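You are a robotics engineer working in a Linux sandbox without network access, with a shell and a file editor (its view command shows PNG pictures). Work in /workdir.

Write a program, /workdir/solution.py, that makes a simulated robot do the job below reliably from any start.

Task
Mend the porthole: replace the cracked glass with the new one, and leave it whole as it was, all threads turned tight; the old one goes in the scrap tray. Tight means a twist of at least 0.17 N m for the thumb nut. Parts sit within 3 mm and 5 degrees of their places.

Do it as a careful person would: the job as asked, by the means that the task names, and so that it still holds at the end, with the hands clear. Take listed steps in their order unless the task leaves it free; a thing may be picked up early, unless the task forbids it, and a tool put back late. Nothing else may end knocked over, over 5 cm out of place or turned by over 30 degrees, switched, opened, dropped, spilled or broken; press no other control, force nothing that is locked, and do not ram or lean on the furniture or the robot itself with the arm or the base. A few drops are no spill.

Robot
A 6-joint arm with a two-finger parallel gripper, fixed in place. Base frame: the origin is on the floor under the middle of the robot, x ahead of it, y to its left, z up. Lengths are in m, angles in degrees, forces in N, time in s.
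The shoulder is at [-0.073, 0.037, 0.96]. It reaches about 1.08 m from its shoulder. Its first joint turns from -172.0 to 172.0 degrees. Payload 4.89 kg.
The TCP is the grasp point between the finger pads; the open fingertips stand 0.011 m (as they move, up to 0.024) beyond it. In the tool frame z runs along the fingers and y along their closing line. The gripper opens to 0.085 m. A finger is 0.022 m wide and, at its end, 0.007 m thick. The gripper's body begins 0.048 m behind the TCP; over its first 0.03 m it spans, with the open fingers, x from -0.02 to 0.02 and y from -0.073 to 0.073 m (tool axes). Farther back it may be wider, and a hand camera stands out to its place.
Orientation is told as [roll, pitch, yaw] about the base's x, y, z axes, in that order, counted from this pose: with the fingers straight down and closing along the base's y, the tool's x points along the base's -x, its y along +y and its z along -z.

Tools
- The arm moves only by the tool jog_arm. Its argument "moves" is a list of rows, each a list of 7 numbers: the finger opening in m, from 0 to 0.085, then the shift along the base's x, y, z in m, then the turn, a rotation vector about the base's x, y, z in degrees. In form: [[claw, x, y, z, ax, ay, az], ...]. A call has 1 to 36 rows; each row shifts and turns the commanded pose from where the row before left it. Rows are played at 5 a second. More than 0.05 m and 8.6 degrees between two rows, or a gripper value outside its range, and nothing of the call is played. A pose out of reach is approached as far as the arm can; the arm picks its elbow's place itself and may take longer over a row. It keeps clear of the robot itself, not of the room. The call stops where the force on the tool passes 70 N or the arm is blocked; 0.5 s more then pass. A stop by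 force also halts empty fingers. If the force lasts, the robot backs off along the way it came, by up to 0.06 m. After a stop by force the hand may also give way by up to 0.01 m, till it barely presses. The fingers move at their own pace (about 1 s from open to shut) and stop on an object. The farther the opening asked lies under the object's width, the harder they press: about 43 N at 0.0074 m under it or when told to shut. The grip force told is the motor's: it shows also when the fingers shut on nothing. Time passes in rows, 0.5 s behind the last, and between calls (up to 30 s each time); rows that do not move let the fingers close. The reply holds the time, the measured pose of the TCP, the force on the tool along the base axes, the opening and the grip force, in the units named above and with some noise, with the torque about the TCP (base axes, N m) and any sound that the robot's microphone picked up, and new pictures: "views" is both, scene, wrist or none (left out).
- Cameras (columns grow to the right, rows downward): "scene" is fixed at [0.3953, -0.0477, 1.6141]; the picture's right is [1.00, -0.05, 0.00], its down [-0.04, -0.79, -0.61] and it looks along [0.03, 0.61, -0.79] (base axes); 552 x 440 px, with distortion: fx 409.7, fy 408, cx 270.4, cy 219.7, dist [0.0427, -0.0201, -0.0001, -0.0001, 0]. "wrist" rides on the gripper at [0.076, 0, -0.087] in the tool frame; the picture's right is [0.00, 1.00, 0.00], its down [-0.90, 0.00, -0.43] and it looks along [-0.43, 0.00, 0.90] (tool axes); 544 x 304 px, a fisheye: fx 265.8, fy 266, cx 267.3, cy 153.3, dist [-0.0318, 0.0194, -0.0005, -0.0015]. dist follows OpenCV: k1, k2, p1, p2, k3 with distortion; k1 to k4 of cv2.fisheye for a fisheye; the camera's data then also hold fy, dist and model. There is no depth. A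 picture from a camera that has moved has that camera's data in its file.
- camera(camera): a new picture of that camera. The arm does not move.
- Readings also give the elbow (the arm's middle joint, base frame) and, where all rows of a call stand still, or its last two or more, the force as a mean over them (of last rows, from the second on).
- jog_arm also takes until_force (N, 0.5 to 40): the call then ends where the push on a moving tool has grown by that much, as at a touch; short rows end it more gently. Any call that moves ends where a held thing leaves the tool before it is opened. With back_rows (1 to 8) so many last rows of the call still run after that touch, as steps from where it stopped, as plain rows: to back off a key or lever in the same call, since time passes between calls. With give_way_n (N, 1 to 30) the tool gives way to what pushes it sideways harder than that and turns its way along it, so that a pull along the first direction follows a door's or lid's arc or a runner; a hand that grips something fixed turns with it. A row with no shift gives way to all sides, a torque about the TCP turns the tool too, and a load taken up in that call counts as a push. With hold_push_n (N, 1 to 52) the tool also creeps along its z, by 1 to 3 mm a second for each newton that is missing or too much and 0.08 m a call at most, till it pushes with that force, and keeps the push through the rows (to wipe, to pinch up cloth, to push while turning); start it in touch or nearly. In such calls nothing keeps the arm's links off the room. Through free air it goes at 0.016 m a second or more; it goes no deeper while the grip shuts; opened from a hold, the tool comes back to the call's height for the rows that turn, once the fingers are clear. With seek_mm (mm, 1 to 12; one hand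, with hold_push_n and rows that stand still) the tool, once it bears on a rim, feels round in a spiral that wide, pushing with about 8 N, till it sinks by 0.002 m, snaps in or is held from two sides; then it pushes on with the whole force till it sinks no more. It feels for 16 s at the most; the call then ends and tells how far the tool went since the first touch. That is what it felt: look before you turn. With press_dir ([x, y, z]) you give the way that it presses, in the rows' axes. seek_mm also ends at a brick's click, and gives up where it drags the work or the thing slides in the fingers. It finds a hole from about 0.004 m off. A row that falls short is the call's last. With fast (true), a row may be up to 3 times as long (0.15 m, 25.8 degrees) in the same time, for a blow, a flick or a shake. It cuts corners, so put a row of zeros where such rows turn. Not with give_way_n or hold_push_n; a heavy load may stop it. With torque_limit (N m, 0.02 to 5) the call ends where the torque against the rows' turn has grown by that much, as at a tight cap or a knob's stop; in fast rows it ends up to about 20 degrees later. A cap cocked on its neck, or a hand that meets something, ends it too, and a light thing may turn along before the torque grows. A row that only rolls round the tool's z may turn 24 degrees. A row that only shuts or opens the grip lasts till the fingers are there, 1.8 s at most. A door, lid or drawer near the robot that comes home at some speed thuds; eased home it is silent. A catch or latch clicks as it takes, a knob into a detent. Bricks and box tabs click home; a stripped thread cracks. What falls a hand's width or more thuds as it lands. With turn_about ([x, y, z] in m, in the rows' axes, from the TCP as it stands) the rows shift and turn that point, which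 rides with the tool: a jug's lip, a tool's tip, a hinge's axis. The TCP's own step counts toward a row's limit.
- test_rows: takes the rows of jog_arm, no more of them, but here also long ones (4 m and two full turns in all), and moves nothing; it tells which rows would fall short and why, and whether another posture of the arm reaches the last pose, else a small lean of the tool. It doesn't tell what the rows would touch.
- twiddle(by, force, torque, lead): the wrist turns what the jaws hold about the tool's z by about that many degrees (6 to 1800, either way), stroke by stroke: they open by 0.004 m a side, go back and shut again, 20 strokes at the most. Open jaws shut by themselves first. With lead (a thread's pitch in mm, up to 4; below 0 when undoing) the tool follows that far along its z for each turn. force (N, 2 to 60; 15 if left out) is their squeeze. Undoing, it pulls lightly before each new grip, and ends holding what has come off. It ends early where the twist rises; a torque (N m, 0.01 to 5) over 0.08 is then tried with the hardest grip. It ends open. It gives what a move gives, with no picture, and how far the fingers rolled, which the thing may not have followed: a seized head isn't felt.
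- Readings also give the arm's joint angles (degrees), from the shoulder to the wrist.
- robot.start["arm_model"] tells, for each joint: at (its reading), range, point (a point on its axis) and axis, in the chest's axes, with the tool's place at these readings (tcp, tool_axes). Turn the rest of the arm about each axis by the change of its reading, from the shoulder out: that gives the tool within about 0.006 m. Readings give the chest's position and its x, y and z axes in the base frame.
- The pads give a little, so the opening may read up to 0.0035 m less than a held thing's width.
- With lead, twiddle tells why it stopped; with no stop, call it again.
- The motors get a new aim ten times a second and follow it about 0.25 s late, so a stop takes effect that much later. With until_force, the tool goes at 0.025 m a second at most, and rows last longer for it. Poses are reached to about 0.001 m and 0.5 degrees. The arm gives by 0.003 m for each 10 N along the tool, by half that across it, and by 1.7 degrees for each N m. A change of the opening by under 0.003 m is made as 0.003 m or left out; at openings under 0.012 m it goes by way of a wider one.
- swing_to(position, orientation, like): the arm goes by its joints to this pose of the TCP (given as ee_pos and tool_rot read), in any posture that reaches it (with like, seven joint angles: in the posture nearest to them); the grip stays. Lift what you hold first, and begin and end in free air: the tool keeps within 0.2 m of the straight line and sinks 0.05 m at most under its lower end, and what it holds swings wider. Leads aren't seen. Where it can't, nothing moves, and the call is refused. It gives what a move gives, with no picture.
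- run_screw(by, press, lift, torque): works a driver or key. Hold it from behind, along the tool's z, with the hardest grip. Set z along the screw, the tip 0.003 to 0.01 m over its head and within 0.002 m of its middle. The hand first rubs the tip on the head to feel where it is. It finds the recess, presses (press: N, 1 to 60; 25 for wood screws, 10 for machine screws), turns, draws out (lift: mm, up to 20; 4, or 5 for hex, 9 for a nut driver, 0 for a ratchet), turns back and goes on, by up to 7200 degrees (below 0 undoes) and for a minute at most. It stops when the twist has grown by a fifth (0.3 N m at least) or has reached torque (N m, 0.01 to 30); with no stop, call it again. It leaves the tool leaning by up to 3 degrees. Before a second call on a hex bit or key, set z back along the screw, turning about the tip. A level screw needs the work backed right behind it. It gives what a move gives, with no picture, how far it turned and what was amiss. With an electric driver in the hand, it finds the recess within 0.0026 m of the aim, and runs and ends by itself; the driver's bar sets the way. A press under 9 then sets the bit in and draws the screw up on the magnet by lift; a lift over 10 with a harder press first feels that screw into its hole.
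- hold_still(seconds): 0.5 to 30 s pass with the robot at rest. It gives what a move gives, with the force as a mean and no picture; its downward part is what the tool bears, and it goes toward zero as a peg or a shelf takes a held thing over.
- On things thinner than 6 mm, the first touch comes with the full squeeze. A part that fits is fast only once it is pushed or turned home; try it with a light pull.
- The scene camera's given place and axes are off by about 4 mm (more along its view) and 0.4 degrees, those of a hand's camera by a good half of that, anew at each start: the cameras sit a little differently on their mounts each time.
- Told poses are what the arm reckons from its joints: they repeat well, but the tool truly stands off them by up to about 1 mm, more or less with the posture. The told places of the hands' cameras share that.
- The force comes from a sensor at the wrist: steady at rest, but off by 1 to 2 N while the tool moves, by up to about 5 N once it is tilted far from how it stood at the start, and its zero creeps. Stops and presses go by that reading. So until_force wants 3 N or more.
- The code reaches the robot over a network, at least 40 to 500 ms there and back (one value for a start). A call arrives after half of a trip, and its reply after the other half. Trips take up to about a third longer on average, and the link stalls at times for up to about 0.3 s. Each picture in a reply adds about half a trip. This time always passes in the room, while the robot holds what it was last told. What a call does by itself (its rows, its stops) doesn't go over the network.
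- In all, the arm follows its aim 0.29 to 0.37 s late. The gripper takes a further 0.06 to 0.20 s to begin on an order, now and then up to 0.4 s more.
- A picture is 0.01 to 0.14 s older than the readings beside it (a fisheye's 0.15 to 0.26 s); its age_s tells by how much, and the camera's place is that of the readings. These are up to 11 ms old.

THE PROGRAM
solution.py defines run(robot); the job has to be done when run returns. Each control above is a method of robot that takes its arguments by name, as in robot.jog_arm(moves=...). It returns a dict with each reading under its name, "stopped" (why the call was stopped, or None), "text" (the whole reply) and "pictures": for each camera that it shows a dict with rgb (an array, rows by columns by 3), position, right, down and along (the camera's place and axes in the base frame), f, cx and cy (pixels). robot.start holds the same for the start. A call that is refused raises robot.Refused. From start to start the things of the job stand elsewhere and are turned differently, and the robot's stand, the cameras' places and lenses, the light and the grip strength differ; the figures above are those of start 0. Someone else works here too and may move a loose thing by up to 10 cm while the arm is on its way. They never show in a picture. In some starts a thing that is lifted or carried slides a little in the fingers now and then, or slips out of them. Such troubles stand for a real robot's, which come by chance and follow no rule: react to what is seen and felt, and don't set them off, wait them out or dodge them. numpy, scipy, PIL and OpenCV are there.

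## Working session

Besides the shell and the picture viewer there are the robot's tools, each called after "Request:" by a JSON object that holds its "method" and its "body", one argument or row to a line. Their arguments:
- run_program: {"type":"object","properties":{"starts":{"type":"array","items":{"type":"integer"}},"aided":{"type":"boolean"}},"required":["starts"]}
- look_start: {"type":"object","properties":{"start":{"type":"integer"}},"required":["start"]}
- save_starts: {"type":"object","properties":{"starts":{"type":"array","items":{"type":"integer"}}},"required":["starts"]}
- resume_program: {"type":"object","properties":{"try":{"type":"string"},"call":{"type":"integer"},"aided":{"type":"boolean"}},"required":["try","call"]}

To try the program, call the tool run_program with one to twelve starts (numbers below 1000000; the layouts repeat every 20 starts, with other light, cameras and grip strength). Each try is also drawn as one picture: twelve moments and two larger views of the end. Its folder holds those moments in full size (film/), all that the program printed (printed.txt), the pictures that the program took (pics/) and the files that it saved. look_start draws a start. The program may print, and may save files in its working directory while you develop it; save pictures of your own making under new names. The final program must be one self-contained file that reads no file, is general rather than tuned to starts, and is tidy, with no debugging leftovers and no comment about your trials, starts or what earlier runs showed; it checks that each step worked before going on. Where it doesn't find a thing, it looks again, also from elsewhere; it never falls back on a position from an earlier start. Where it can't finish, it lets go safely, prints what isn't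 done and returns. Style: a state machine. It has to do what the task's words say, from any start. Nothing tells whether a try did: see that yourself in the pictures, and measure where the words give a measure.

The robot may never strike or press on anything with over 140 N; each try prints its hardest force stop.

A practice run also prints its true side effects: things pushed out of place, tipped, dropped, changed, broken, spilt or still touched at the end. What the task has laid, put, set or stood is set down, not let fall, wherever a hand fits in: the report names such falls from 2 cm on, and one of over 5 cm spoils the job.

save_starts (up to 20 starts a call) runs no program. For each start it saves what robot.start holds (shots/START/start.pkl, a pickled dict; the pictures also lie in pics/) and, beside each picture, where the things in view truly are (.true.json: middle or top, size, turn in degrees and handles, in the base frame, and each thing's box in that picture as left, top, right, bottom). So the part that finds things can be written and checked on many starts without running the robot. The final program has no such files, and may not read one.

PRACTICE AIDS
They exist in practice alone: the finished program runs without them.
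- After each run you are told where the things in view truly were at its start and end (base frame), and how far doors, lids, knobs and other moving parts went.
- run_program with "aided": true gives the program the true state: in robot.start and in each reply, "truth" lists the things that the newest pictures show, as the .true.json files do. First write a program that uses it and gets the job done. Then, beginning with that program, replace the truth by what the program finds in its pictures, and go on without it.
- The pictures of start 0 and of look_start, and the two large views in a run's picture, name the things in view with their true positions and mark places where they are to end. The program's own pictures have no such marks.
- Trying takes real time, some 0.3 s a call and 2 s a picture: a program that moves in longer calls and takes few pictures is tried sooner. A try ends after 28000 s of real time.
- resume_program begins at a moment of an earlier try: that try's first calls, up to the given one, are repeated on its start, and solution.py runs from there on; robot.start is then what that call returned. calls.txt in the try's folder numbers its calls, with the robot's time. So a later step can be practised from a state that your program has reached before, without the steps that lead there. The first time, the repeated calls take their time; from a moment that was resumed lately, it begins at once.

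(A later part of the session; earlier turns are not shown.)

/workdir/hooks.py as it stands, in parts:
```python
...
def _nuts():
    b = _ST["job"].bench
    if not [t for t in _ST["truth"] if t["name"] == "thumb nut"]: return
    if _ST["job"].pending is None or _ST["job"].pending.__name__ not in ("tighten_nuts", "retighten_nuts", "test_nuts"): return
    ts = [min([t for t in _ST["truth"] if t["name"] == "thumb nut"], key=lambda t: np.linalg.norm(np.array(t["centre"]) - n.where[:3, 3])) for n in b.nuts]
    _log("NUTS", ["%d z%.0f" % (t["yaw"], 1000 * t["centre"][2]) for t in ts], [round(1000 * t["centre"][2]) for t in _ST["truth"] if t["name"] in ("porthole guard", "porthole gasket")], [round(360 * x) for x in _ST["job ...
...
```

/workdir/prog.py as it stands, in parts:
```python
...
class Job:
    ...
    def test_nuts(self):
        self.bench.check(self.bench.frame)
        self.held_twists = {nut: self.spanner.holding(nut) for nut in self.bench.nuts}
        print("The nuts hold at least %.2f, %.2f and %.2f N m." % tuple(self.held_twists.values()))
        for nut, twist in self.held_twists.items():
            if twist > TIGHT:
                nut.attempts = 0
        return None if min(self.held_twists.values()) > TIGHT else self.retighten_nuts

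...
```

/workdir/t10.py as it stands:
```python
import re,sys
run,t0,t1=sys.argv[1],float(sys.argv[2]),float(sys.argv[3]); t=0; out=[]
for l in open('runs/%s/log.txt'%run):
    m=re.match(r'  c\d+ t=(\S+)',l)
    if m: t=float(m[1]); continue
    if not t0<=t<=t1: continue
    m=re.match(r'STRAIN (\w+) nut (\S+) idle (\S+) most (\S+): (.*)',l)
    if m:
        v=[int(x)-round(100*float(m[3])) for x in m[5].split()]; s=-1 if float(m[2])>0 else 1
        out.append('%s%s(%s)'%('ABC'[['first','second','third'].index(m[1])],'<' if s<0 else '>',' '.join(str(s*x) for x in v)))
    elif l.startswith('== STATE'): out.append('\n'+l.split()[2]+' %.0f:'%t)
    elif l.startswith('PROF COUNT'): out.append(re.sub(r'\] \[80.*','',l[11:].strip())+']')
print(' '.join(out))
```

Request:
{"method": "run_program", "body": {
  "starts": [500,501,502,503,504,505,506,507,508,509,510,511],
  "aided": false
}}

```text
start 500: the program ran to its end; ended at 2237 s after 1160 calls; force stops 0; side effects: none; picture: runs/038_start500/film.png
truly, at the start (base frame, m): porthole frame middle [0.502, 0.466, 0.774], turned -97.0 degrees; glass middle [0.572, 0.324, 0.758], turned -171.0 degrees; porthole gasket middle [0.502, 0.466, 0.783], turned -97.0 degrees; porthole bezel middle [0.514, 0.464, 0.792], turned -97.0 degrees; porthole guard middle [0.514, 0.464, 0.806], turned -97.0 degrees; thumb nut middle [0.549, 0.46, 0.807], turned -97.0 degrees; thumb nut middle [0.484, 0.509, 0.807], turned -97.0 degrees; thumb nut middle [0.474, 0.428, 0.807], turned -97.0 degrees; cracked glass middle [0.502, 0.466, 0.776], turned -97.0 degrees; scrap top [0.535, 0.66, 0.744], turned -78.0 degrees; white plug middle [0.546, 0.085, 0.746], turned -90.0 degrees; porthole parts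 board middle [0.618, 0.229, 0.745], turned -93.0 degrees; white plug middle [0.546, 0.055, 0.746], turned -90.0 degrees; red plug middle [0.548, 0.025, 0.746], turned -90.0 degrees; white lead middle [0.648, 0.07, 0.743]; red plug middle [0.548, -0.005, 0.746], turned -90.0 degrees
truly, at the end (base frame, m): porthole frame middle [0.502, 0.466, 0.774], turned -98.0 degrees; glass middle [0.502, 0.467, 0.776], turned -179.0 degrees; porthole gasket middle [0.502, 0.466, 0.783], turned -97.0 degrees; porthole bezel middle [0.514, 0.465, 0.792], turned -97.0 degrees; porthole guard middle [0.514, 0.465, 0.806], turned -96.0 degrees; thumb nut middle [0.549, 0.46, 0.807], turned 82.0 degrees; thumb nut middle [0.484, 0.51, 0.807], turned 111.0 degrees; thumb nut middle [0.473, 0.429, 0.807], turned 110.0 degrees; cracked glass middle [0.534, 0.661, 0.752], turned -79.0 degrees; scrap top [0.535, 0.66, 0.744], turned -78.0 degrees; scrap tray middle [0.535, 0.66, 0.756], turned -78.0 degrees; porthole parts board middle [0.618, 0.229, 0.745], turned -93.0 degrees; white plug middle [0.546, 0.085, 0.746], turned -90.0 degrees; white plug middle [0.546, 0.055, 0.746], turned -90.0 degrees
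cpu 43 7 notes; 2233 Done: the porthole has its new glass and is tight; the old g

start 501: the program ran to its end; ended at 1673 s after 913 calls; force stops 0; side effects: none; picture: runs/038_start501/film.png
truly, at the start (base frame, m): porthole frame middle [0.531, 0.366, 0.774], turned -84.0 degrees; glass middle [0.69, 0.198, 0.758], turned -148.0 degrees; porthole gasket middle [0.531, 0.366, 0.783], turned -84.0 degrees; porthole bezel middle [0.543, 0.367, 0.792], turned -84.0 degrees; porthole guard middle [0.543, 0.367, 0.806], turned -84.0 degrees; thumb nut middle [0.578, 0.371, 0.807], turned -84.0 degrees; thumb nut middle [0.504, 0.405, 0.807], turned -84.0 degrees; thumb nut middle [0.512, 0.324, 0.807], turned -84.0 degrees; cracked glass middle [0.531, 0.366, 0.776], turned -84.0 degrees; scrap top [0.621, 0.577, 0.744], turned -106.0 degrees; scrap tray middle [0.621, 0.577, 0.756], turned -106.0 degrees
truly, at the end (base frame, m): porthole frame middle [0.53, 0.367, 0.774], turned -85.0 degrees; glass middle [0.53, 0.367, 0.776], turned -143.0 degrees; porthole gasket middle [0.531, 0.367, 0.783], turned -85.0 degrees; porthole bezel middle [0.542, 0.368, 0.792], turned -85.0 degrees; porthole guard middle [0.542, 0.368, 0.806], turned -84.0 degrees; thumb nut middle [0.577, 0.371, 0.807], turned 67.0 degrees; thumb nut middle [0.503, 0.405, 0.807], turned 91.0 degrees; thumb nut middle [0.51, 0.324, 0.807], turned 109.0 degrees; cracked glass middle [0.621, 0.578, 0.752], turned -107.0 degrees; scrap top [0.621, 0.577, 0.744], turned -106.0 degrees; porthole parts board middle [0.691, 0.132, 0.745], turned -92.0 degrees; scrap tray middle [0.621, 0.577, 0.756], turned -106.0 degrees; white plug middle [0.596, -0.015, 0.746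], turned -90.0 degrees; white plug middle [0.596, -0.045, 0.746], turned -90.0 degrees
cpu 42 6 notes; 1670 Done: the porthole has its new glass and is tight; the old g

start 502: the program ran to its end; ended at 2409 s after 1405 calls; force stops 0; side effects: none; picture: runs/038_start502/film.png
truly, at the start (base frame, m): porthole frame middle [0.573, 0.47, 0.774], turned -78.0 degrees; glass middle [0.557, 0.308, 0.755], turned -69.0 degrees; porthole gasket middle [0.573, 0.47, 0.783], turned -78.0 degrees; porthole bezel middle [0.585, 0.473, 0.792], turned -78.0 degrees; porthole guard middle [0.585, 0.473, 0.806], turned -78.0 degrees; thumb nut middle [0.619, 0.48, 0.807], turned -78.0 degrees; thumb nut middle [0.542, 0.505, 0.807], turned -78.0 degrees; thumb nut middle [0.559, 0.426, 0.807], turned -78.0 degrees; cracked glass middle [0.573, 0.47, 0.776], turned -78.0 degrees; scrap top [0.672, 0.661, 0.744], turned -96.0 degrees
truly, at the end (base frame, m): porthole frame middle [0.572, 0.471, 0.774], turned -78.0 degrees; glass middle [0.572, 0.471, 0.776], turned -57.0 degrees; porthole gasket middle [0.572, 0.472, 0.783], turned -78.0 degrees; porthole bezel middle [0.584, 0.474, 0.792], turned -78.0 degrees; porthole guard middle [0.584, 0.474, 0.806], turned -77.0 degrees; thumb nut middle [0.618, 0.481, 0.807], turned 64.0 degrees; thumb nut middle [0.541, 0.506, 0.807], turned 107.0 degrees; thumb nut middle [0.557, 0.427, 0.807], turned 116.0 degrees; cracked glass middle [0.672, 0.661, 0.752], turned -6.0 degrees; scrap top [0.672, 0.661, 0.744], turned -96.0 degrees; porthole parts board middle [0.675, 0.23, 0.745], turned -90.0 degrees; scrap tray middle [0.672, 0.661, 0.756], turned -96.0 degrees; white plug middle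 [0.596, 0.085, 0.746], turned -90.0 degrees; leaflet middle [0.949, 0.459, 0.873], turned -94.0 degrees; white plug middle [0.596, 0.055, 0.746], turned -90.0 degrees; white lead middle [0.698, 0.07, 0.743]
cpu 45 9 notes; 2405 Not done: test nuts

start 503: the program ran to its end; ended at 2452 s after 1250 calls; force stops 0; side effects: none; picture: runs/038_start503/film.png
truly, at the start (base frame, m): porthole frame middle [0.708, 0.563, 0.774], turned -92.0 degrees; glass middle [0.513, 0.438, 0.756], turned 106.0 degrees; porthole gasket middle [0.708, 0.563, 0.783], turned -92.0 degrees; porthole bezel middle [0.72, 0.562, 0.792], turned -92.0 degrees; porthole guard middle [0.72, 0.562, 0.806], turned -92.0 degrees; thumb nut middle [0.755, 0.561, 0.807], turned -92.0 degrees; thumb nut middle [0.686, 0.604, 0.807], turned -92.0 degrees; thumb nut middle [0.683, 0.523, 0.807], turned -92.0 degrees; cracked glass middle [0.708, 0.563, 0.776], turned -92.0 degrees; scrap top [0.523, 0.766, 0.744], turned -82.0 degrees; white plug middle [0.546, 0.185, 0.746], turned -90.0 degrees; white plug middle [0.546, 0.155, 0.746], turned -90.0 degrees; porthole parts board middle [0.637, 0.332, 0.745], turned -87.0 degrees; red plug middle [0.548, 0.125, 0.746], turned -90.0 degrees; red plug middle [0.548, 0.095, 0.746], turned -90.0 degrees; orange plug middle [0.548, 0.065, 0.746], turned -90.0 degrees
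truly, at the end (base frame, m): porthole frame middle [0.708, 0.563, 0.774], turned -93.0 degrees; glass middle [0.708, 0.564, 0.776], turned 103.0 degrees; porthole gasket middle [0.708, 0.565, 0.783], turned -93.0 degrees; porthole bezel middle [0.721, 0.563, 0.792], turned -93.0 degrees; porthole guard middle [0.72, 0.563, 0.806], turned -92.0 degrees; thumb nut middle [0.755, 0.561, 0.807], turned -42.0 degrees; thumb nut middle [0.687, 0.605, 0.808], turned -102.0 degrees; thumb nut middle [0.683, 0.524, 0.807], turned -34.0 degrees; cracked glass middle [0.523, 0.766, 0.752], turned -82.0 degrees; scrap top [0.523, 0.766, 0.744], turned -82.0 degrees; leaflet middle [0.915, 0.535, 0.873], turned -90.0 degrees; porthole parts board middle [0.637, 0.332, 0.745], turned -87.0 degrees; scrap tray middle [0.523, 0.766, 0.756], turned -82.0 degrees; white lead middle [0.648, 0.17, 0.743]; white plug middle [0.546, 0.185, 0.746], turned -90.0 degrees; white plug middle [0.546, 0.155, 0.746], turned -90.0 degrees
cpu 53 6 notes; 2448 Not done: test nuts

start 504: the program ran to its end; ended at 1871 s after 877 calls; force stops 0; side effects: none; picture: runs/038_start504/film.png
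truly, at the start (base frame, m): porthole frame middle [0.678, 0.577, 0.774], turned -91.0 degrees; glass middle [0.551, 0.432, 0.754], turned 103.0 degrees; porthole gasket middle [0.678, 0.577, 0.783], turned -91.0 degrees; porthole bezel middle [0.689, 0.577, 0.792], turned -91.0 degrees; porthole guard middle [0.689, 0.577, 0.806], turned -91.0 degrees; thumb nut middle [0.725, 0.577, 0.807], turned -91.0 degrees; thumb nut middle [0.655, 0.618, 0.807], turned -91.0 degrees; thumb nut middle [0.654, 0.537, 0.807], turned -91.0 degrees; cracked glass middle [0.678, 0.577, 0.776], turned -91.0 degrees; scrap top [0.599, 0.773, 0.744], turned -89.0 degrees; white plug middle [0.596, 0.185, 0.746], turned -90.0 degrees; white plug middle [0.596, 0.155, 0.746], turned -90.0 degrees; porthole parts board middle [0.675, 0.33, 0.745], turned -90.0 degrees; red plug middle [0.598, 0.125, 0.746], turned -90.0 degrees; red plug middle [0.598, 0.095, 0.746], turned -90.0 degrees; white lead middle [0.698, 0.17, 0.743]
truly, at the end (base frame, m): porthole frame middle [0.676, 0.577, 0.774], turned -91.0 degrees; glass middle [0.677, 0.577, 0.776], turned 104.0 degrees; porthole gasket middle [0.677, 0.577, 0.783], turned -90.0 degrees; porthole bezel middle [0.689, 0.577, 0.792], turned -90.0 degrees; porthole guard middle [0.688, 0.577, 0.806], turned -90.0 degrees; thumb nut middle [0.723, 0.576, 0.807], turned 88.0 degrees; thumb nut middle [0.654, 0.618, 0.807], turned 123.0 degrees; thumb nut middle [0.652, 0.537, 0.807], turned 117.0 degrees; cracked glass middle [0.6, 0.772, 0.752], turned 1.0 degrees; scrap top [0.599, 0.773, 0.744], turned -89.0 degrees; porthole parts board middle [0.675, 0.33, 0.745], turned -90.0 degrees; leaflet middle [0.939, 0.545, 0.873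], turned -88.0 degrees; scrap tray middle [0.599, 0.773, 0.756], turned -89.0 degrees; white plug middle [0.596, 0.185, 0.746], turned -90.0 degrees; white lead middle [0.698, 0.17, 0.743]; duster middle [0.698, 0.919, 0.76], its own corners [[0.58, 0.924, 0.741], [0.701, 0.978, 0.741], [0.81, 0.839, 0.765], [0.778, 0.933, 0.758]], 21% lying open
cpu 42 5 notes; 1866 Done: the porthole has its new glass and is tight; the old g

start 505: the program ran to its end; ended at 1568 s after 608 calls; force stops 0; side effects: none; picture: runs/038_start505/film.png
truly, at the start (base frame, m): porthole frame middle [0.473, 0.475, 0.774], turned -91.0 degrees; glass middle [0.743, 0.348, 0.754], turned 73.0 degrees; porthole gasket middle [0.473, 0.475, 0.783], turned -91.0 degrees; porthole bezel middle [0.484, 0.475, 0.792], turned -91.0 degrees; porthole guard middle [0.484, 0.475, 0.806], turned -91.0 degrees; thumb nut middle [0.52, 0.475, 0.807], turned -91.0 degrees; thumb nut middle [0.449, 0.516, 0.807], turned -91.0 degrees; thumb nut middle [0.449, 0.434, 0.807], turned -91.0 degrees; cracked glass middle [0.472, 0.475, 0.776], turned -91.0 degrees; scrap top [0.624, 0.663, 0.744], turned -87.0 degrees
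truly, at the end (base frame, m): porthole frame middle [0.472, 0.476, 0.774], turned -91.0 degrees; glass middle [0.473, 0.476, 0.776], turned 34.0 degrees; porthole gasket middle [0.472, 0.476, 0.783], turned -91.0 degrees; porthole bezel middle [0.484, 0.476, 0.792], turned -90.0 degrees; porthole guard middle [0.484, 0.476, 0.806], turned -90.0 degrees; thumb nut middle [0.519, 0.475, 0.807], turned 88.0 degrees; thumb nut middle [0.449, 0.517, 0.807], turned 118.0 degrees; thumb nut middle [0.448, 0.435, 0.807], turned 115.0 degrees; cracked glass middle [0.624, 0.663, 0.752], turned -177.0 degrees; scrap top [0.624, 0.663, 0.744], turned -87.0 degrees; porthole parts board middle [0.649, 0.235, 0.745], turned -97.0 degrees; scrap tray middle [0.624, 0.663, 0.756], turned -87.0 degrees; white plug middle [0.546, 0.085, 0.746], turned -90.0 degrees; white plug middle [0.546, 0.055, 0.746], turned -90.0 degrees
cpu 40 3 notes; 1564 Done: the porthole has its new glass and is tight; the old g

start 506: the program ran to its end; ended at 2452 s after 1390 calls; force stops 0; side effects: none; picture: runs/038_start506/film.png
truly, at the start (base frame, m): porthole frame middle [0.567, 0.465, 0.774], turned -85.0 degrees; glass middle [0.671, 0.29, 0.758], turned 87.0 degrees; porthole gasket middle [0.567, 0.465, 0.783], turned -85.0 degrees; porthole bezel middle [0.579, 0.466, 0.792], turned -85.0 degrees; porthole guard middle [0.579, 0.466, 0.806], turned -85.0 degrees; thumb nut middle [0.614, 0.469, 0.807], turned -85.0 degrees; thumb nut middle [0.54, 0.503, 0.807], turned -85.0 degrees; thumb nut middle [0.547, 0.422, 0.807], turned -85.0 degrees; cracked glass middle [0.567, 0.465, 0.776], turned -85.0 degrees; scrap top [0.625, 0.659, 0.744],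 turned -93.0 degrees; red plug middle [0.548, 0.025, 0.746], turned -90.0 degrees; red plug middle [0.548, -0.005, 0.746], turned -90.0 degrees; white plug middle [0.546, 0.055, 0.746], turned -90.0 degrees; orange plug middle [0.548, -0.035, 0.746], turned -90.0 degrees; white plug middle [0.546, 0.085, 0.746], turned -90.0 degrees; orange plug middle [0.548, -0.065, 0.746], turned -90.0 degrees
truly, at the end (base frame, m): porthole frame middle [0.566, 0.465, 0.774], turned -84.0 degrees; glass middle [0.566, 0.466, 0.776], turned 92.0 degrees; porthole gasket middle [0.566, 0.466, 0.783], turned -85.0 degrees; porthole bezel middle [0.578, 0.466, 0.792], turned -85.0 degrees; porthole guard middle [0.578, 0.466, 0.806], turned -85.0 degrees; thumb nut middle [0.613, 0.47, 0.807], turned -17.0 degrees; thumb nut middle [0.539, 0.503, 0.807], turned 176.0 degrees; thumb nut middle [0.547, 0.422, 0.807], turned -28.0 degrees; cracked glass middle [0.624, 0.66, 0.752], turned -4.0 degrees; scrap top [0.625, 0.659, 0.744], turned -93.0 degrees; scrap tray middle [0.625, 0.659, 0.756], turned -93.0 degrees; porthole parts board middle [0.631, 0.224, 0.745], turned -90.0 degrees; leaflet middle [0.891, 0.399, 0.873], turned -91.0 degrees; duster middle [0.648, 0.819, 0.76], its own corners [[0.53, 0.824, 0.741], [0.651, 0.878, 0.741], [0.76, 0.739, 0.765], [0.728, 0.833, 0.758]], 21% lying open
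cpu 46 8 notes; 2448 Not done: test nuts

start 507: the program ran to its end; ended at 2025 s after 930 calls; force stops 0; side effects: none; picture: runs/038_start507/film.png
truly, at the start (base frame, m): porthole frame middle [0.481, 0.461, 0.774], turned -89.0 degrees; glass middle [0.613, 0.342, 0.758], turned 90.0 degrees; porthole gasket middle [0.481, 0.461, 0.783], turned -89.0 degrees; porthole bezel middle [0.493, 0.461, 0.792], turned -89.0 degrees; porthole guard middle [0.493, 0.461, 0.806], turned -89.0 degrees; thumb nut middle [0.528, 0.462, 0.807], turned -89.0 degrees; thumb nut middle [0.457, 0.501, 0.807], turned -89.0 degrees; thumb nut middle [0.458, 0.42, 0.807], turned -89.0 degrees; cracked glass middle [0.481, 0.461, 0.776], turned -89.0 degrees; scrap top [0.551, 0.642, 0.744], turned -89.0 degrees
truly, at the end (base frame, m): porthole frame middle [0.481, 0.462, 0.774], turned -89.0 degrees; glass middle [0.48, 0.462, 0.776], turned 3.0 degrees; porthole gasket middle [0.48, 0.462, 0.783], turned -31.0 degrees; porthole bezel middle [0.492, 0.462, 0.792], turned -88.0 degrees; porthole guard middle [0.492, 0.462, 0.806], turned -88.0 degrees; thumb nut middle [0.528, 0.463, 0.807], turned 61.0 degrees; thumb nut middle [0.456, 0.502, 0.807], turned 129.0 degrees; thumb nut middle [0.458, 0.421, 0.807], turned 126.0 degrees; cracked glass middle [0.551, 0.642, 0.752], turned 1.0 degrees; scrap top [0.551, 0.642, 0.744], turned -89.0 degrees; scrap tray middle [0.551, 0.642, 0.756], turned -89.0 degrees; porthole parts board middle [0.625, 0.23, 0.745], turned -90.0 degrees; white plug middle [0.546, 0.085, 0.746], turned -90.0 degrees; white plug middle [0.546, 0.055, 0.746], turned -90.0 degrees
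cpu 67 8 notes; 2021 Done: the porthole has its new glass and is tight; the old g

start 508: the program ran to its end; ended at 2109 s after 1146 calls; force stops 0; side effects: none; picture: runs/038_start508/film.png
truly, at the start (base frame, m): porthole frame middle [0.722, 0.415, 0.774], turned -79.0 degrees; glass middle [0.65, 0.243, 0.758], turned -75.0 degrees; porthole gasket middle [0.722, 0.415, 0.783], turned -79.0 degrees; porthole bezel middle [0.733, 0.417, 0.792], turned -79.0 degrees; porthole guard middle [0.733, 0.417, 0.806], turned -79.0 degrees; thumb nut middle [0.768, 0.424, 0.807], turned -79.0 degrees; thumb nut middle [0.691, 0.451, 0.807], turned -79.0 degrees; thumb nut middle [0.706, 0.371, 0.807], turned -79.0 degrees; cracked glass middle [0.721, 0.415, 0.776], turned -79.0 degrees; scrap top [0.665, 0.61, 0.744], turned -82.0 degrees
truly, at the end (base frame, m): porthole frame middle [0.721, 0.416, 0.774], turned -79.0 degrees; glass middle [0.721, 0.416, 0.776], turned -80.0 degrees; porthole gasket middle [0.721, 0.416, 0.783], turned -79.0 degrees; porthole bezel middle [0.733, 0.419, 0.792], turned -79.0 degrees; porthole guard middle [0.733, 0.419, 0.806], turned -78.0 degrees; thumb nut middle [0.768, 0.425, 0.807], turned 33.0 degrees; thumb nut middle [0.691, 0.452, 0.807], turned 96.0 degrees; thumb nut middle [0.706, 0.372, 0.807], turned 71.0 degrees; cracked glass middle [0.665, 0.611, 0.752], turned 8.0 degrees; scrap top [0.665, 0.61, 0.744], turned -82.0 degrees; porthole parts board middle [0.675, 0.18, 0.745], turned -90.0 degrees; leaflet middle [0.97, 0.436, 0.873], turned -87.0 degrees; scrap tray middle [0.665, 0.61, 0.756], turned -82.0 degrees; white lead middle [0.698, 0.02, 0.743]; white plug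 middle [0.596, 0.035, 0.746], turned -90.0 degrees; white plug middle [0.596, 0.005, 0.746], turned -90.0 degrees
cpu 50 9 notes; 2105 Done: the porthole has its new glass and is tight; the old g

start 509: the program ran to its end; ended at 2415 s after 1202 calls; force stops 0; side effects: none; picture: runs/038_start509/film.png
truly, at the start (base frame, m): porthole frame middle [0.623, 0.471, 0.774], turned -100.0 degrees; glass middle [0.626, 0.318, 0.758], turned 102.0 degrees; porthole gasket middle [0.623, 0.471, 0.783], turned -100.0 degrees; porthole bezel middle [0.634, 0.468, 0.792], turned -100.0 degrees; porthole guard middle [0.634, 0.468, 0.806], turned -100.0 degrees; thumb nut middle [0.669, 0.462, 0.807], turned -100.0 degrees; thumb nut middle [0.607, 0.515, 0.807], turned -100.0 degrees; thumb nut middle [0.592, 0.435, 0.807], turned -100.0 degrees; cracked glass middle [0.623, 0.471, 0.776], turned -100.0 degrees; scrap top [0.591, 0.675, 0.744], turned -83.0 degrees
truly, at the end (base frame, m): porthole frame middle [0.622, 0.471, 0.774], turned -100.0 degrees; glass middle [0.622, 0.471, 0.776], turned 91.0 degrees; porthole gasket middle [0.623, 0.471, 0.783], turned -100.0 degrees; porthole bezel middle [0.634, 0.469, 0.792], turned -100.0 degrees; porthole guard middle [0.634, 0.469, 0.806], turned -99.0 degrees; thumb nut middle [0.668, 0.462, 0.807], turned 81.0 degrees; thumb nut middle [0.606, 0.515, 0.807], turned 93.0 degrees; thumb nut middle [0.592, 0.435, 0.807], turned 107.0 degrees; cracked glass middle [0.591, 0.676, 0.752], turned 6.0 degrees; scrap top [0.591, 0.675, 0.744], turned -83.0 degrees; leaflet middle [0.918, 0.49, 0.873], turned -89.0 degrees; scrap tray middle [0.591, 0.675, 0.756], turned -83.0 degrees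; porthole parts board middle [0.665, 0.236, 0.745], turned -90.0 degrees; duster middle [0.698, 0.819, 0.76], its own corners [[0.58, 0.824, 0.741], [0.701, 0.878, 0.741], [0.81, 0.739, 0.765], [0.778, 0.833, 0.758]], 21% lying open; white plug middle [0.596, 0.085, 0.746], turned -90.0 degrees; white lead middle [0.698, 0.07, 0.743]
cpu 56 8 notes; 2410 Not done: test nuts

start 510: the program ran to its end; ended at 1377 s after 615 calls; force stops 0; side effects: none; picture: runs/038_start510/film.png
truly, at the start (base frame, m): porthole frame middle [0.708, 0.461, 0.774], turned -97.0 degrees; glass middle [0.543, 0.343, 0.757], turned 120.0 degrees; porthole gasket middle [0.708, 0.461, 0.783], turned -97.0 degrees; porthole bezel middle [0.719, 0.459, 0.792], turned -97.0 degrees; porthole guard middle [0.719, 0.459, 0.806], turned -97.0 degrees; thumb nut middle [0.754, 0.455, 0.807], turned -97.0 degrees; thumb nut middle [0.689, 0.504, 0.807], turned -97.0 degrees; thumb nut middle [0.68, 0.423, 0.807], turned -97.0 degrees; cracked glass middle [0.707, 0.461, 0.776], turned -97.0 degrees; scrap top [0.573, 0.67, 0.744], turned -103.0 degrees; porthole parts board middle [0.625, 0.23, 0.745], turned -90.0 degrees; scrap tray middle [0.573, 0.67, 0.756], turned -103.0 degrees
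truly, at the end (base frame, m): porthole frame middle [0.707, 0.461, 0.774], turned -97.0 degrees; glass middle [0.707, 0.462, 0.776], turned 23.0 degrees; porthole gasket middle [0.708, 0.461, 0.783], turned -97.0 degrees; porthole bezel middle [0.72, 0.46, 0.792], turned -96.0 degrees; porthole guard middle [0.719, 0.46, 0.806], turned -96.0 degrees; thumb nut middle [0.754, 0.456, 0.807], turned 54.0 degrees; thumb nut middle [0.689, 0.504, 0.807], turned 113.0 degrees; thumb nut middle [0.679, 0.424, 0.807], turned 97.0 degrees; cracked glass middle [0.573, 0.671, 0.752], turned -13.0 degrees; scrap top [0.573, 0.67, 0.744], turned -103.0 degrees; leaflet middle [0.925, 0.405, 0.873], turned -88.0 degrees; porthole parts board middle [0.625, 0.23, 0.745], turned -90.0 degrees; scrap tray middle [0.573, 0.67, 0.756], turned -103.0 degrees; white lead middle [0.648, 0.07, 0.743]; white plug middle [0.546, 0.085, 0.746], turned -90.0 degrees; duster middle [0.648, 0.819, 0.76], its own corners [[0.53, 0.824, 0.741], [0.651, 0.878, 0.741], [0.76, 0.739, 0.765], [0.728, 0.833, 0.758]], 21% lying open
cpu 40 3 notes; 1373 Done: the porthole has its new glass and is tight; the old g

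start 511: the program ran to its end; ended at 2409 s after 1157 calls; force stops 0; side effects: none; picture: runs/038_start511/film.png
truly, at the start (base frame, m): porthole frame middle [0.533, 0.475, 0.774], turned -91.0 degrees; glass middle [0.576, 0.344, 0.757], turned 107.0 degrees; porthole gasket middle [0.533, 0.475, 0.783], turned -91.0 degrees; porthole bezel middle [0.545, 0.475, 0.792], turned -91.0 degrees; porthole guard middle [0.545, 0.475, 0.806], turned -91.0 degrees; thumb nut middle [0.58, 0.475, 0.807], turned -91.0 degrees; thumb nut middle [0.51, 0.517, 0.807], turned -91.0 degrees; thumb nut middle [0.509, 0.435, 0.807], turned -91.0 degrees; cracked glass middle [0.533, 0.475, 0.776], turned -91.0 degrees; scrap top [0.534, 0.684, 0.744], turned -101.0 degrees; porthole parts board middle [0.625, 0.23, 0.745], turned -90.0 degrees; white plug middle [0.546, 0.085, 0.746], turned -90.0 degrees; white plug middle [0.546, 0.055, 0.746], turned -90.0 degrees
truly, at the end (base frame, m): porthole frame middle [0.532, 0.476, 0.774], turned -91.0 degrees; glass middle [0.532, 0.476, 0.776], turned 15.0 degrees; porthole gasket middle [0.532, 0.476, 0.783], turned -90.0 degrees; porthole bezel middle [0.544, 0.476, 0.792], turned -90.0 degrees; porthole guard middle [0.544, 0.476, 0.806], turned -90.0 degrees; thumb nut middle [0.579, 0.475, 0.807], turned 82.0 degrees; thumb nut middle [0.509, 0.517, 0.807], turned 163.0 degrees; thumb nut middle [0.508, 0.436, 0.807], turned 148.0 degrees; cracked glass middle [0.534, 0.684, 0.752], turned -102.0 degrees; scrap top [0.534, 0.684, 0.744], turned -101.0 degrees; scrap tray middle [0.534, 0.684, 0.756], turned -101.0 degrees; porthole parts board middle [0.625, 0.23, 0.745], turned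 -90.0 degrees; leaflet middle [0.906, 0.466, 0.873], turned -89.0 degrees; duster middle [0.648, 0.819, 0.76], its own corners [[0.53, 0.824, 0.741], [0.651, 0.878, 0.741], [0.76, 0.739, 0.765], [0.728, 0.833, 0.758]], 21% lying open; white plug middle [0.546, 0.085, 0.746], turned -90.0 degrees
cpu 108 9 notes; 2405 Not done: test nuts
```

```bash
cd /workdir; for r in runs/038*; do echo "$(basename $r): $(grep '^##' $r/log.txt | sed -E 's/## t=//; s/The nuts hold at least //; s/ N m\.//; s/, / /; s/ and / /; s/0\.//g' | cut -c1-60 | tr '\n' '|')"; done
```

```text
038_start500: 1223 05 26 13|1420 17 30 08|1598 15 21 08|1813 06 19 26|2053 21 20 09|2233 21 20 26|2233 Done: the porthole has its new glass is tight; the old |
038_start501: 1105 05 24 18|1253 29 12 15|1398 22 22 16|1513 05 21 23|1670 24 30 23|1670 Done: the porthole has its new glass is tight; the old |
038_start502: 1131 05 27 16|1286 27 21 15|1444 24 13 13|1595 22 25 13|1790 07 12 19|1955 27 10 20|2103 26 12 15|2294 10 27 21|2405 Not done: test nuts|
038_start503: 1362 09 20 10|1551 14 22 08|1787 14 26 10|2063 11 23 22|2297 17 14 27|2448 Not done: test nuts|
038_start504: 1255 26 24 07|1458 17 25 07|1681 20 08 27|1866 21 27 32|1866 Done: the porthole has its new glass is tight; the old |
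038_start505: 1344 18 20 05|1564 21 21 23|1564 Done: the porthole has its new glass is tight; the old |
038_start506: 624 fit nuts: the held part slipped out of the fingers|1237 06 25 09|1372 08 20 12|1561 09 29 23|1925 28 06 34|2055 23 04 35|2244 32 03 33|2448 Not done: test nuts|
038_start507: 389 remove bezel: the held part slipped out of the fingers|666 fit bezel: the fingers met something on their way to the|873 fit nuts: the thread of the first nut did not catch|1467 10 31 20|1638 13 27 28|1862 25 20 08|2021 24 24 29|2021 Done: the porthole has its new glass is tight; the old |
038_start508: 459 fit new glass: the fingers did not close on the new glas|871 fit nuts: the thread of the third nut did not catch|1240 16 23 18|1428 16 26 20|1632 19 09 30|1777 31 07 23|1961 27 28 02|2105 20 29 20|2105 Done: the porthole has its new glass is tight; the old |
038_start509: 660 fit nuts: the fingers did not close on the first nut|1326 07 15 22|1509 27 11 26|1660 05 09 05|1862 07 13 27|2050 30 11 23|2272 09 25 09|2410 Not done: test nuts|
038_start510: 1174 07 22 22|1373 21 21 20|1373 Done: the porthole has its new glass is tight; the old |
038_start511: 818 fit nuts: the held part slipped out of the fingers|1000 fit nuts: a move fell short: out of reach|1224 fit nuts: the third nut does not go home|1623 19 35 10|1784 17 27 29|1915 16 06 09|2101 18 33 12|2264 14 29 23|2405 Not done: test nuts|
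```

```bash
cd /workdir && for r in 038_start502 ; do echo; echo $r; python3 t10.py $r 800 2500 | grep -E 'tighten|test' | sed -E 's/retighten_nuts/R/; s/test_nuts/T/' | cut -c1-700; done
```

```text
038_start502
tighten_nuts 873: A>(2 1 2 0 3 3 1) B>(1 4 3 2 3 3 3) C>(0 3 1 1 5 2 1) A>(1 2 2 2 1 3 3) B>(4 4 3 2 3 2 4) C>(3 5 5 1 5 1 2) A>(1 2 2 3 2 3 2) B>(3 4 3 4 3 4 3) C>(3 3 3 8 8 6 5) A>(7 1 2 1 3 0 3) B>(3 7 6 4 23 8 5) C>(5 9 11 12 13 26 38) A>(4 5 22 38) B>(8 27 31) 
T 1086: A>(27) A<(5 2 1) A>(3 4 33) B>(17 30) B<(27) B>(33) C>(27) C<(16 13 8) C>(15 17 34) 
R 1131: C<(-3 13 7 5 6 3 5) B<(9 15 12 31 20 6 4) A>(18 7 7) C>(-1 4 5) B>(4 24 35) A>(7 11 17) C>(3 6 13) A>(16 21 28) C>(16 22 39) 
T 1241: A>(17 29) A<(27) A>(31) B>(24 18 27) B<(21) B>(27) C>(24 35) C<(11 15 11) C>(18 21 36) 
R 1286: B<(16 32 9 7 6 6 4) A<(13 15 15 14 9 7 36) C>(30 36 27) B>(4 10 8) A>(10 15 17) C>(21 17 4) B>(6 21 36) A>(12 23 28) C>(16 36) 
T 1396: A>(18 30) A<(24) A>(29) B>(23 40) B<(7 13 9) B>(12 19 35) C>(28) C<(13 12 7) C>(12 16 33) 
R 1444: C<(-2 8 6 5 4 3 4) A<(6 13 13 7 5 13 31) B>(5 16 19) C>(-1 3 6) A>(5 13 16) B>(23 31) C>(6 11 19) A>(10 23 27) C>(17 38) 
T 1553: A>(19 31) A<(22) A>(33) B>(16 37) B<(25) B>(38) C>(30) C<(13 10 7) C>(11 14 29) 
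R 1595: A<(25 14 15 12 10 13 44) B<(18 16 13 21 10 9 6) A<(20 1 2 4 2 2 2) B<(-2 4 4 4 3 6 1) C>(11 26 22 12 16 19 17 20 26) A>(4 10 9 14 26) B>(3 7 10 10 12 16 18) A>(16 36) B>(10 18 20) C>(25 37) B>(23 42) 
T 1745: A>(26 44) A<(3 7 6) A>(8 15 43) B>(36) B<(12 12 10) B>(19 19 34) C>(31) C<(19) C>(42) 
R 1790: B<(9 14 12 8 6 7 6) C<(19 24 23 16 15 13 28) A>(22 14 7) B>(1 5 5) C>(12 21 25) A>(7 17 22) B>(4 8 13) C>(23 39) A>(17 27 32) B>(14 38) 
T 1912: A>(14 33) A<(27) A>(36) B>(21 39) B<(5 10 9) B>(10 21 40) C>(24 43) C<(20) C>(40) 
R 1955: C<(19 29 21 21 12 15 9) A<(16 11 9 10 7 6 38) B>(27 40 33) C>(-5 24 44) A>(-1 9 13) B>(27 23 16) A>(8 22 24) A>(18 30 38) 
T 2054: A>(22 41) A<(14 26) A>(37) B>(6 10 31) B<(12 11 10) B>(11 14 33) C>(21 38) C<(11 15 11) C>(12 22 41) 
R 2103: C<(5 10 11 7 6 5 6) A<(4 22 15 13 10 7 15) C<(18 7 5 5 3 4 5) A<(7 7 4 4 5 4 4) B>(14 7 8 12 15 17 15 21 27) C>(2 3 4 24 28) A>(5 5 6 9 10 36) C>(18 44) A>(21 39) B>(25 40) 
T 2242: A>(28) A<(9 10 6) A>(9 11 37) B>(21 39) B<(11 27) B>(31) C>(22 20 8 11 14 12 18 20 26 40) C<(14 21) C>(29) 
R 2294: C<(22 12 14 12 11 9 17) B<(14 25 22 22 20 12 12) A>(22 6 10) C>(1 3 5) B>(10 24 28) A>(11 17 24) C>(5 10 17) A>(13 28 30) C>(4 22 39)
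```

```bash
cd /workdir && grep -l "fast" x_*.py; cat x_exp12.py | head -40; cat x_r.py; grep -h "^PROF" runs/037_start489/log.txt | cut -c1-200 | head -30
```

```text
x_exp6.py
def _peak(job, nut, deeper, step, squeeze):
    sp, arm = job.spanner, job.arm
    nut.grip = (0, 0, 0.031 - deeper); nut.squeeze = squeeze; out = []; best = 0
    for limit in (0.35, 0.42, 0.5, 0.6, 0.7, 0.85):
        if not out: sp.go_to(nut, -150)
        else: sp.swing_back(-150)
        arm.opening = squeeze; arm.play(arm.still(4))
        hit = arm.play(arm.roll_rows(-72, step), torque_limit=limit); out.append(int(hit)); grip = arm.reading["grip_force"]
        if not hit: break
        best = limit
    sp.let_go(); _log("PROF peak deeper %.0f step %d squeeze %.0f: %.2f grip %.0f" % (1000 * deeper, step, 1000 * squeeze, best, grip))
def _ft(self):
    A = self.bench.nuts[0]
    for deeper, step, squeeze in ((0, 6, 0.016), (0, 24, 0.016), (0.0035, 6, 0.016), (0.0035, 24, 0.016), (0.0035, 24, 0.0), (-0.002, 24, 0.016)):
        _peak(self, A, deeper, min(step, 23.8), squeeze)
    for deeper in (0, 0.0035):
        A.grip = (0, 0, 0.031 - deeper); A.squeeze = 0.016; _CNT[A] = 2160
        _prof(self, A, -66, 3, limit=9); self.spanner.let_go()
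_ft.__name__ = "find_tray"; Job.find_tray = _ft
TIME_LIMIT = 400
def _c(nut): return _CNT[nut] - 2160
def _to(job, nut, target, step=8):
    d = target - _c(nut); n = max(1, round(abs(d) / step))
    _prof(job, nut, -d, abs(d) / n, limit=0.33); job.spanner.let_go()
def _finger(job, nut, extra, a0, angle):
    arm, b, sp = job.arm, job.bench, job.spanner
    way = bearing((b.frame.where @ nut.seat)[:3, 3] - b.frame.where[:3, 3])
    place = sp.hand_at(nut)[:3, 3]
    yaw = min((way + 90 + a0, way - 90 + a0), key=lambda y: abs(wrap(y - arm.heading(place))))
    hand = pose(place, yaw); arm.opening = 0.029
    arm.move(*b.travel(raised(hand, 0.024))); arm.feel(hand, 6, 0.003)
    arm.feel(raised(hand, -0.014), 4, 0.001); z = 1000 * (arm.hand - hand)[2, 3]
    arm.play(arm.rows([raised(arm.aim, -extra)], 0.002) + arm.still(2)); f0 = arm.reading["ft_force"]
    arm.set_fingers(nut.squeeze); f1 = arm.reading["ft_force"]
    _log("PROF finger", "%.1f" % z, f0, f1, arm.width)
    _prof(job, nut, -angle, 5, limit=0.45, go=False); sp.let_go()
def _pull(job, nut, up, angle):
    arm, sp = job.arm, job.spanner
    sp.go_to(nut, -100); sp.stroke(nut, -2)
    arm.play(arm.rows([raised(arm.aim, up)], 0.001) + arm.still(2)); _log("PROF pull", arm.reading["ft_force"])
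    _prof(job, nut, -angle, 5, limit=0.33, go=False); sp.let_go()
def _begin(self):
    for n in self.bench.nuts: n.fitted = True; self.spanner.turns_out[n] = SHORT; _CNT[n] = 2160 - 130
    self.arm.aim = self.arm.hand; self.arm.opening = WIDE; self.bench.check(self.bench.frame); _count(self, "begin")
    return self.bench.nuts
import glob as _g
_ST["resume"] = sorted(_g.glob("/workdir/runs/032_start489/state*.pk"), key=lambda s: int(s.split("state")[-1][:-3]))[-1]
TIME_LIMIT = 1300
def _restore(job, d, f=_restore):
    f(job, d); job.bench.guard.fitted = True; job.bench.place(job.bench.frame, job.bench.frame.where); return job.fit_nuts
PROF peak deeper 0 step 6 squeeze 16: 0.42 grip 28
PROF peak deeper 0 step 23 squeeze 16: 0.42 grip 28
PROF peak deeper 4 step 6 squeeze 16: 0.35 grip 34
PROF peak deeper 4 step 23 squeeze 16: 0.35 grip 34
PROF peak deeper 4 step 23 squeeze 0: 0.42 grip 34
PROF peak deeper -2 step 23 squeeze 16: 0.35 grip 34
PROF first nut from 0 to 65: 28 38 39 35 30 24 21 17 12 15 28 42 42 36 30 26 21 18 14 15 27 39 Fz 0.2
PROF first nut from 0 to 65: 26 39 40 33 29 26 20 18 11 17 27 39 41 34 27 24 20 17 11 12 26 37 Fz -0.2
```

```bash
cd /workdir && cat x_exp6.py; grep -l "PROF fast\|PROF run" runs/*/log.txt | head; ls x_exp*; for f in x_exp4.py x_exp5.py x_exp7.py; do echo "--$f"; head -c 900 $f; done
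```

```text
def _show(job, tag):
    job.arm.opening = WIDE
    job.bench.check(job.bench.frame)
    out = []
    for n in job.bench.nuts:
        if not n.fitted: out.append("-"); continue
        t = min([t for t in _ST["truth"] if t["name"] == "thumb nut"], key=lambda t: np.linalg.norm(np.array(t["centre"]) - n.where[:3, 3]))
        out.append("%d z%.0f" % (t["yaw"], 1000 * t["centre"][2]))
    _log("PROF NUTS", tag, out, [(t["name"][9:], t["centre"], t["tilt"]) for t in _ST["truth"] if t["name"] in ("porthole guard", "porthole gasket", "porthole bezel")])
_CNT = {}
def _stroke(self, nut, angle, *a, f=Spanner.stroke, **k):
    w = self.arm.wrist; r = f(self, nut, angle, *a, **k); _CNT[nut] = _CNT.get(nut, 0) + self.arm.wrist - w; return r
Spanner.stroke = _stroke
def _prof(job, nut, total, step, limit=0.4, go=True):
    sp, arm = job.spanner, job.arm
    if go: sp.go_to(nut, -160 if total < 0 else 160)
    out = []; c = _CNT.get(nut, 0)
    for _ in range(int(abs(total / step))):
        sp.stroke(nut, np.sign(total) * step); tz = arm.reading["wrist_torque"][2] - sp.idle; out.append("%d" % round(100 * tz))
        if abs(tz) > limit: break
    _log("PROF", nut.name, "from %.0f to %.0f:" % (c, _CNT[nut]), " ".join(out), "Fz", arm.reading["ft_force"][2]); return abs(tz) > limit
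def _thread(job, nut):
    arm, bench, handler, spanner = job.arm, job.bench, job.handler, job.spanner
    bench.look_at(nut); handler.take(nut)
    start = raised(nut.seat, THREAD * PITCH)
    h = handler.insert(start, 0.0018, arm.heading(apply(bench.frame.where, start[:3, 3])) + 155)
    spanner.turns_out[nut] = THREAD; _CNT[nut] = 0
    _log("PROF catches", nut.name, "%.1f" % (1000 * h), spanner.catches(nut))
    handler.held, nut.fitted = None, True
    spanner.run_down(nut); spanner.let_go(); bench.check(bench.frame)

_Y = {}
def _count(job, tag):
    job.arm.opening = WIDE
    for _ in range(2):
        job.bench.check(job.bench.frame)
        ts = [min([t for t in _ST["truth"] if t["name"] == "thumb nut"], key=lambda t: np.linalg.norm(np.array(t["centre"]) - n.where[:3, 3])) for n in job.bench.nuts]
        if len({id(t) for t in ts}) == 3: break
    fy = [t for t in _ST["truth"] if t["name"] == "porthole frame"][0]["yaw"]
    for n, t in zip(job.bench.nuts, ts):
        y = t["yaw"] - fy
        _Y[n] = (y, _CNT[n] - 2160) if n not in _Y else (y, _Y[n][1] + wrap(_Y[n][0] - y))
    _log("PROF COUNT", tag, [round(_Y[n][1]) for n in job.bench.nuts], "frame", fy, "t=%.0f" % _ST["t"])
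def _grip(job, nut, wrist):
    sp, arm = job.spanner, job.arm
    sp.turns_out[nut] = 0.0; sp.go_to(nut, wrist); arm.set_fingers(nut.squeeze)
def _turn(job, nut, angle, step=ROLL_STEP, wrist=None, **k):
    _grip(job, nut, np.sign(angle) * min(160, abs(angle) / 2) + 25 * (RANDOM.random() - 0.5) if wrist is None else wrist)
    job.arm.play(job.arm.roll_rows(angle, step), **k); job.spanner.let_go()
def _level(job):
    for _ in range(8):
        far = [n for n in job.bench.nuts if abs(_Y[n][1] + 35) > 12]
        if not far: break
        for n in sorted(far, key=lambda n: -_Y[n][1]): _turn(job, n, np.clip(_Y[n][1] + 35, -150, 150))
        _count(job, "level")
def _rounds(job, name, fn, rounds):
    for r in range(rounds):
        for n in job.bench.nuts: fn(job, n)
        _count(job, name)
    for n in job.bench.nuts:
        job.spanner.turns_out[n] = 0.0; job.spanner.go_to(n, 0)
        _prof(job, n, 30, 5, limit=9, go=False); _prof(job, n, -50, 5, limit=9, go=False); job.spanner.let_go()
    _count(job, "tested")
def _normal(job, n): _turn(job, n, -60)
def _slow(job, n): _turn(job, n, -60, 4)
def _fast(job, n):
    try: _turn(job, n, -140, 70, fast=True)
    except job.arm.robot.Refused as e: _log("PROF refused", e); _turn(job, n, -75, 25, fast=True)
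def _rock(job, n):
    _grip(job, n, -60); a = job.arm
    a.play((a.roll_rows(-48) + a.still() + a.roll_rows(24) + a.still()) * 3 + a.roll_rows(-48)); job.spanner.let_go()
def _wiggle(job, n):
    _grip(job, n, -40); a = job.arm; rows = []; last = np.zeros(3)
    for i in range(1, 17):
        now = polar(0.0015, 100 * i) * (i < 16); rows.append([a.opening, *np.round(now - last, 4).tolist(), 0, 0, -5]); last = now
    a.play(rows); job.spanner.let_go()
def _push(job, n): _turn(job, n, -70, 12, hold_push_n=8)
def _pull(job, n):
    _grip(job, n, -40); a = job.arm
    a.play([[a.opening, 0, 0, 0.0016, 0, 0, 0]] + a.roll_rows(-70, 12)); job.spanner.let_go()
def _twid(job, n):
    a = job.arm; job.spanner.turns_out[n] = 0.0; job.spanner.go_to(n, -60)
    a.reading = o = a.robot.twiddle(by=70, force=60, torque=0.6, lead=1); a.aim = a.hand
    _log("PROF twiddle", o["text"].split("chest axes")[1].replace("\n", " | ")[56:]); job.spanner.let_go()
def _relieve(job, n):
    others = [m for m in job.bench.nuts if m is not n]
    for m in others: _turn(job, m, 35)
    _turn(job, n, -60, 12)
    for m in others: _turn(job, m, -60, 12)
def _regrip(job, n):
    a = job.arm; _grip(job, n, -40); rows = []
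    for i in range(4):
        rows += a.roll_rows(-22, 11) + a.still() + [[0.03, 0, 0, 0, 0, 0, 0]] + [[n.squeeze, 0, 0, 0, 0, 0, 0]]
    a.play(rows); job.spanner.let_go()
_PLAN = {0: [(_normal, 9), (_fast, 7)], 1: [(_fast, 9), (_rock, 6)], 2: [(_rock, 7), (_wiggle, 7)], 6: [(_wiggle, 8), (_push, 7)], 9: [(_push, 8), (_pull, 7)],
         11: [(_pull, 8), (_twid, 6)], 12: [(_twid, 7), (_normal, 8)], 13: [(_normal, 2), (_relieve, 4)], 10: [(_normal, 2), (_relieve, 4)], 7: [(_regrip, 6), (_slow, 7)]}
def tighten_nuts(job):
    _count(job, "start"); plan = _ST.setdefault("plan", _PLAN[_ST["lay"]])
    while plan:
        fn, rounds = plan.pop(0)
        if fn is not _relieve: _level(job)
        _rounds(job, fn.__name__, fn, rounds)
Job.tighten_nuts = tighten_nuts
def _ft(self, f=Job.find_tray): _ST.setdefault("lay", _layout()); return f(self)
_ft.__name__ = "find_tray"; Job.find_tray = _ft
def _cat(self, nut, f=Spanner.catches): _CNT[nut] = 0; return f(self, nut)
Spanner.catches = _cat
TIME_LIMIT = 1500
x_exp.py
x_exp10.py
x_exp11.py
x_exp12.py
x_exp2.py
x_exp3.py
x_exp4.py
x_exp5.py
x_exp6.py
x_exp7.py
x_exp8.py
x_exp9.py
--x_exp4.py

def _show(job, tag):
    job.arm.opening = WIDE
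    job.bench.check(job.bench.frame)
    out = []
    for n in job.bench.nuts:
        if not n.fitted: out.append("-"); continue
        t = min([t for t in _ST["truth"] if t["name"] == "thumb nut"], key=lambda t: np.linalg.norm(np.array(t["centre"]) - n.where[:3, 3]))
        out.append("%d z%.0f" % (t["yaw"], 1000 * t["centre"][2]))
    _log("PROF NUTS", tag, out, [(t["name"][9:], t["centre"], t["tilt"]) for t in _ST["truth"] if t["name"] in ("porthole guard", "porthole gasket", "porthole bezel")])
_CNT = {}
def _stroke(self, nut, angle, *a, f=Spanner.stroke, **k):
    w = self.arm.wrist; r = f(self, nut, angle, *a, **k); _CNT[nut] = _CNT.get(nut, 0) + self.arm.wrist - w; return r
Spanner.stroke = _stroke
def _prof(job, nut, total, step, limit=0.4, go=True):
    sp, arm = job.spanner, job.arm
    if go: sp.go_to(nut, -160 if total < 0 e--x_exp5.py

def _show(job, tag):
    job.arm.opening = WIDE
    job.bench.check(job.bench.frame)
    out = []
    for n in job.bench.nuts:
        if not n.fitted: out.append("-"); continue
        t = min([t for t in _ST["truth"] if t["name"] == "thumb nut"], key=lambda t: np.linalg.norm(np.array(t["centre"]) - n.where[:3, 3]))
        out.append("%d z%.0f" % (t["yaw"], 1000 * t["centre"][2]))
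    _log("PROF NUTS", tag, out, [(t["name"][9:], t["centre"], t["tilt"]) for t in _ST["truth"] if t["name"] in ("porthole guard", "porthole gasket", "porthole bezel")])
_CNT = {}
def _stroke(self, nut, angle, *a, f=Spanner.stroke, **k):
    w = self.arm.wrist; r = f(self, nut, angle, *a, **k); _CNT[nut] = _CNT.get(nut, 0) + self.arm.wrist - w; return r
Spanner.stroke = _stroke
def _prof(job, nut, total, step, limit=0.4, go=True):
    sp, arm = job.spanner, job.arm
    if go: sp.go_to(nut, -160 if total < 0 e--x_exp7.py

def _show(job, tag):
    job.arm.opening = WIDE
    job.bench.check(job.bench.frame)
    out = []
    for n in job.bench.nuts:
        if not n.fitted: out.append("-"); continue
        t = min([t for t in _ST["truth"] if t["name"] == "thumb nut"], key=lambda t: np.linalg.norm(np.array(t["centre"]) - n.where[:3, 3]))
        out.append("%d z%.0f" % (t["yaw"], 1000 * t["centre"][2]))
    _log("PROF NUTS", tag, out, [(t["name"][9:], t["centre"], t["tilt"]) for t in _ST["truth"] if t["name"] in ("porthole guard", "porthole gasket", "porthole bezel")])
_CNT = {}
def _stroke(self, nut, angle, *a, f=Spanner.stroke, **k):
    w = self.arm.wrist; r = f(self, nut, angle, *a, **k); _CNT[nut] = _CNT.get(nut, 0) + self.arm.wrist - w; return r
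Spanner.stroke = _stroke
def _prof(job, nut, total, step, limit=0.4, go=True):
    sp, arm = job.spanner, job.arm
    if go: sp.go_to(nut, -160 if total < 0 e
```

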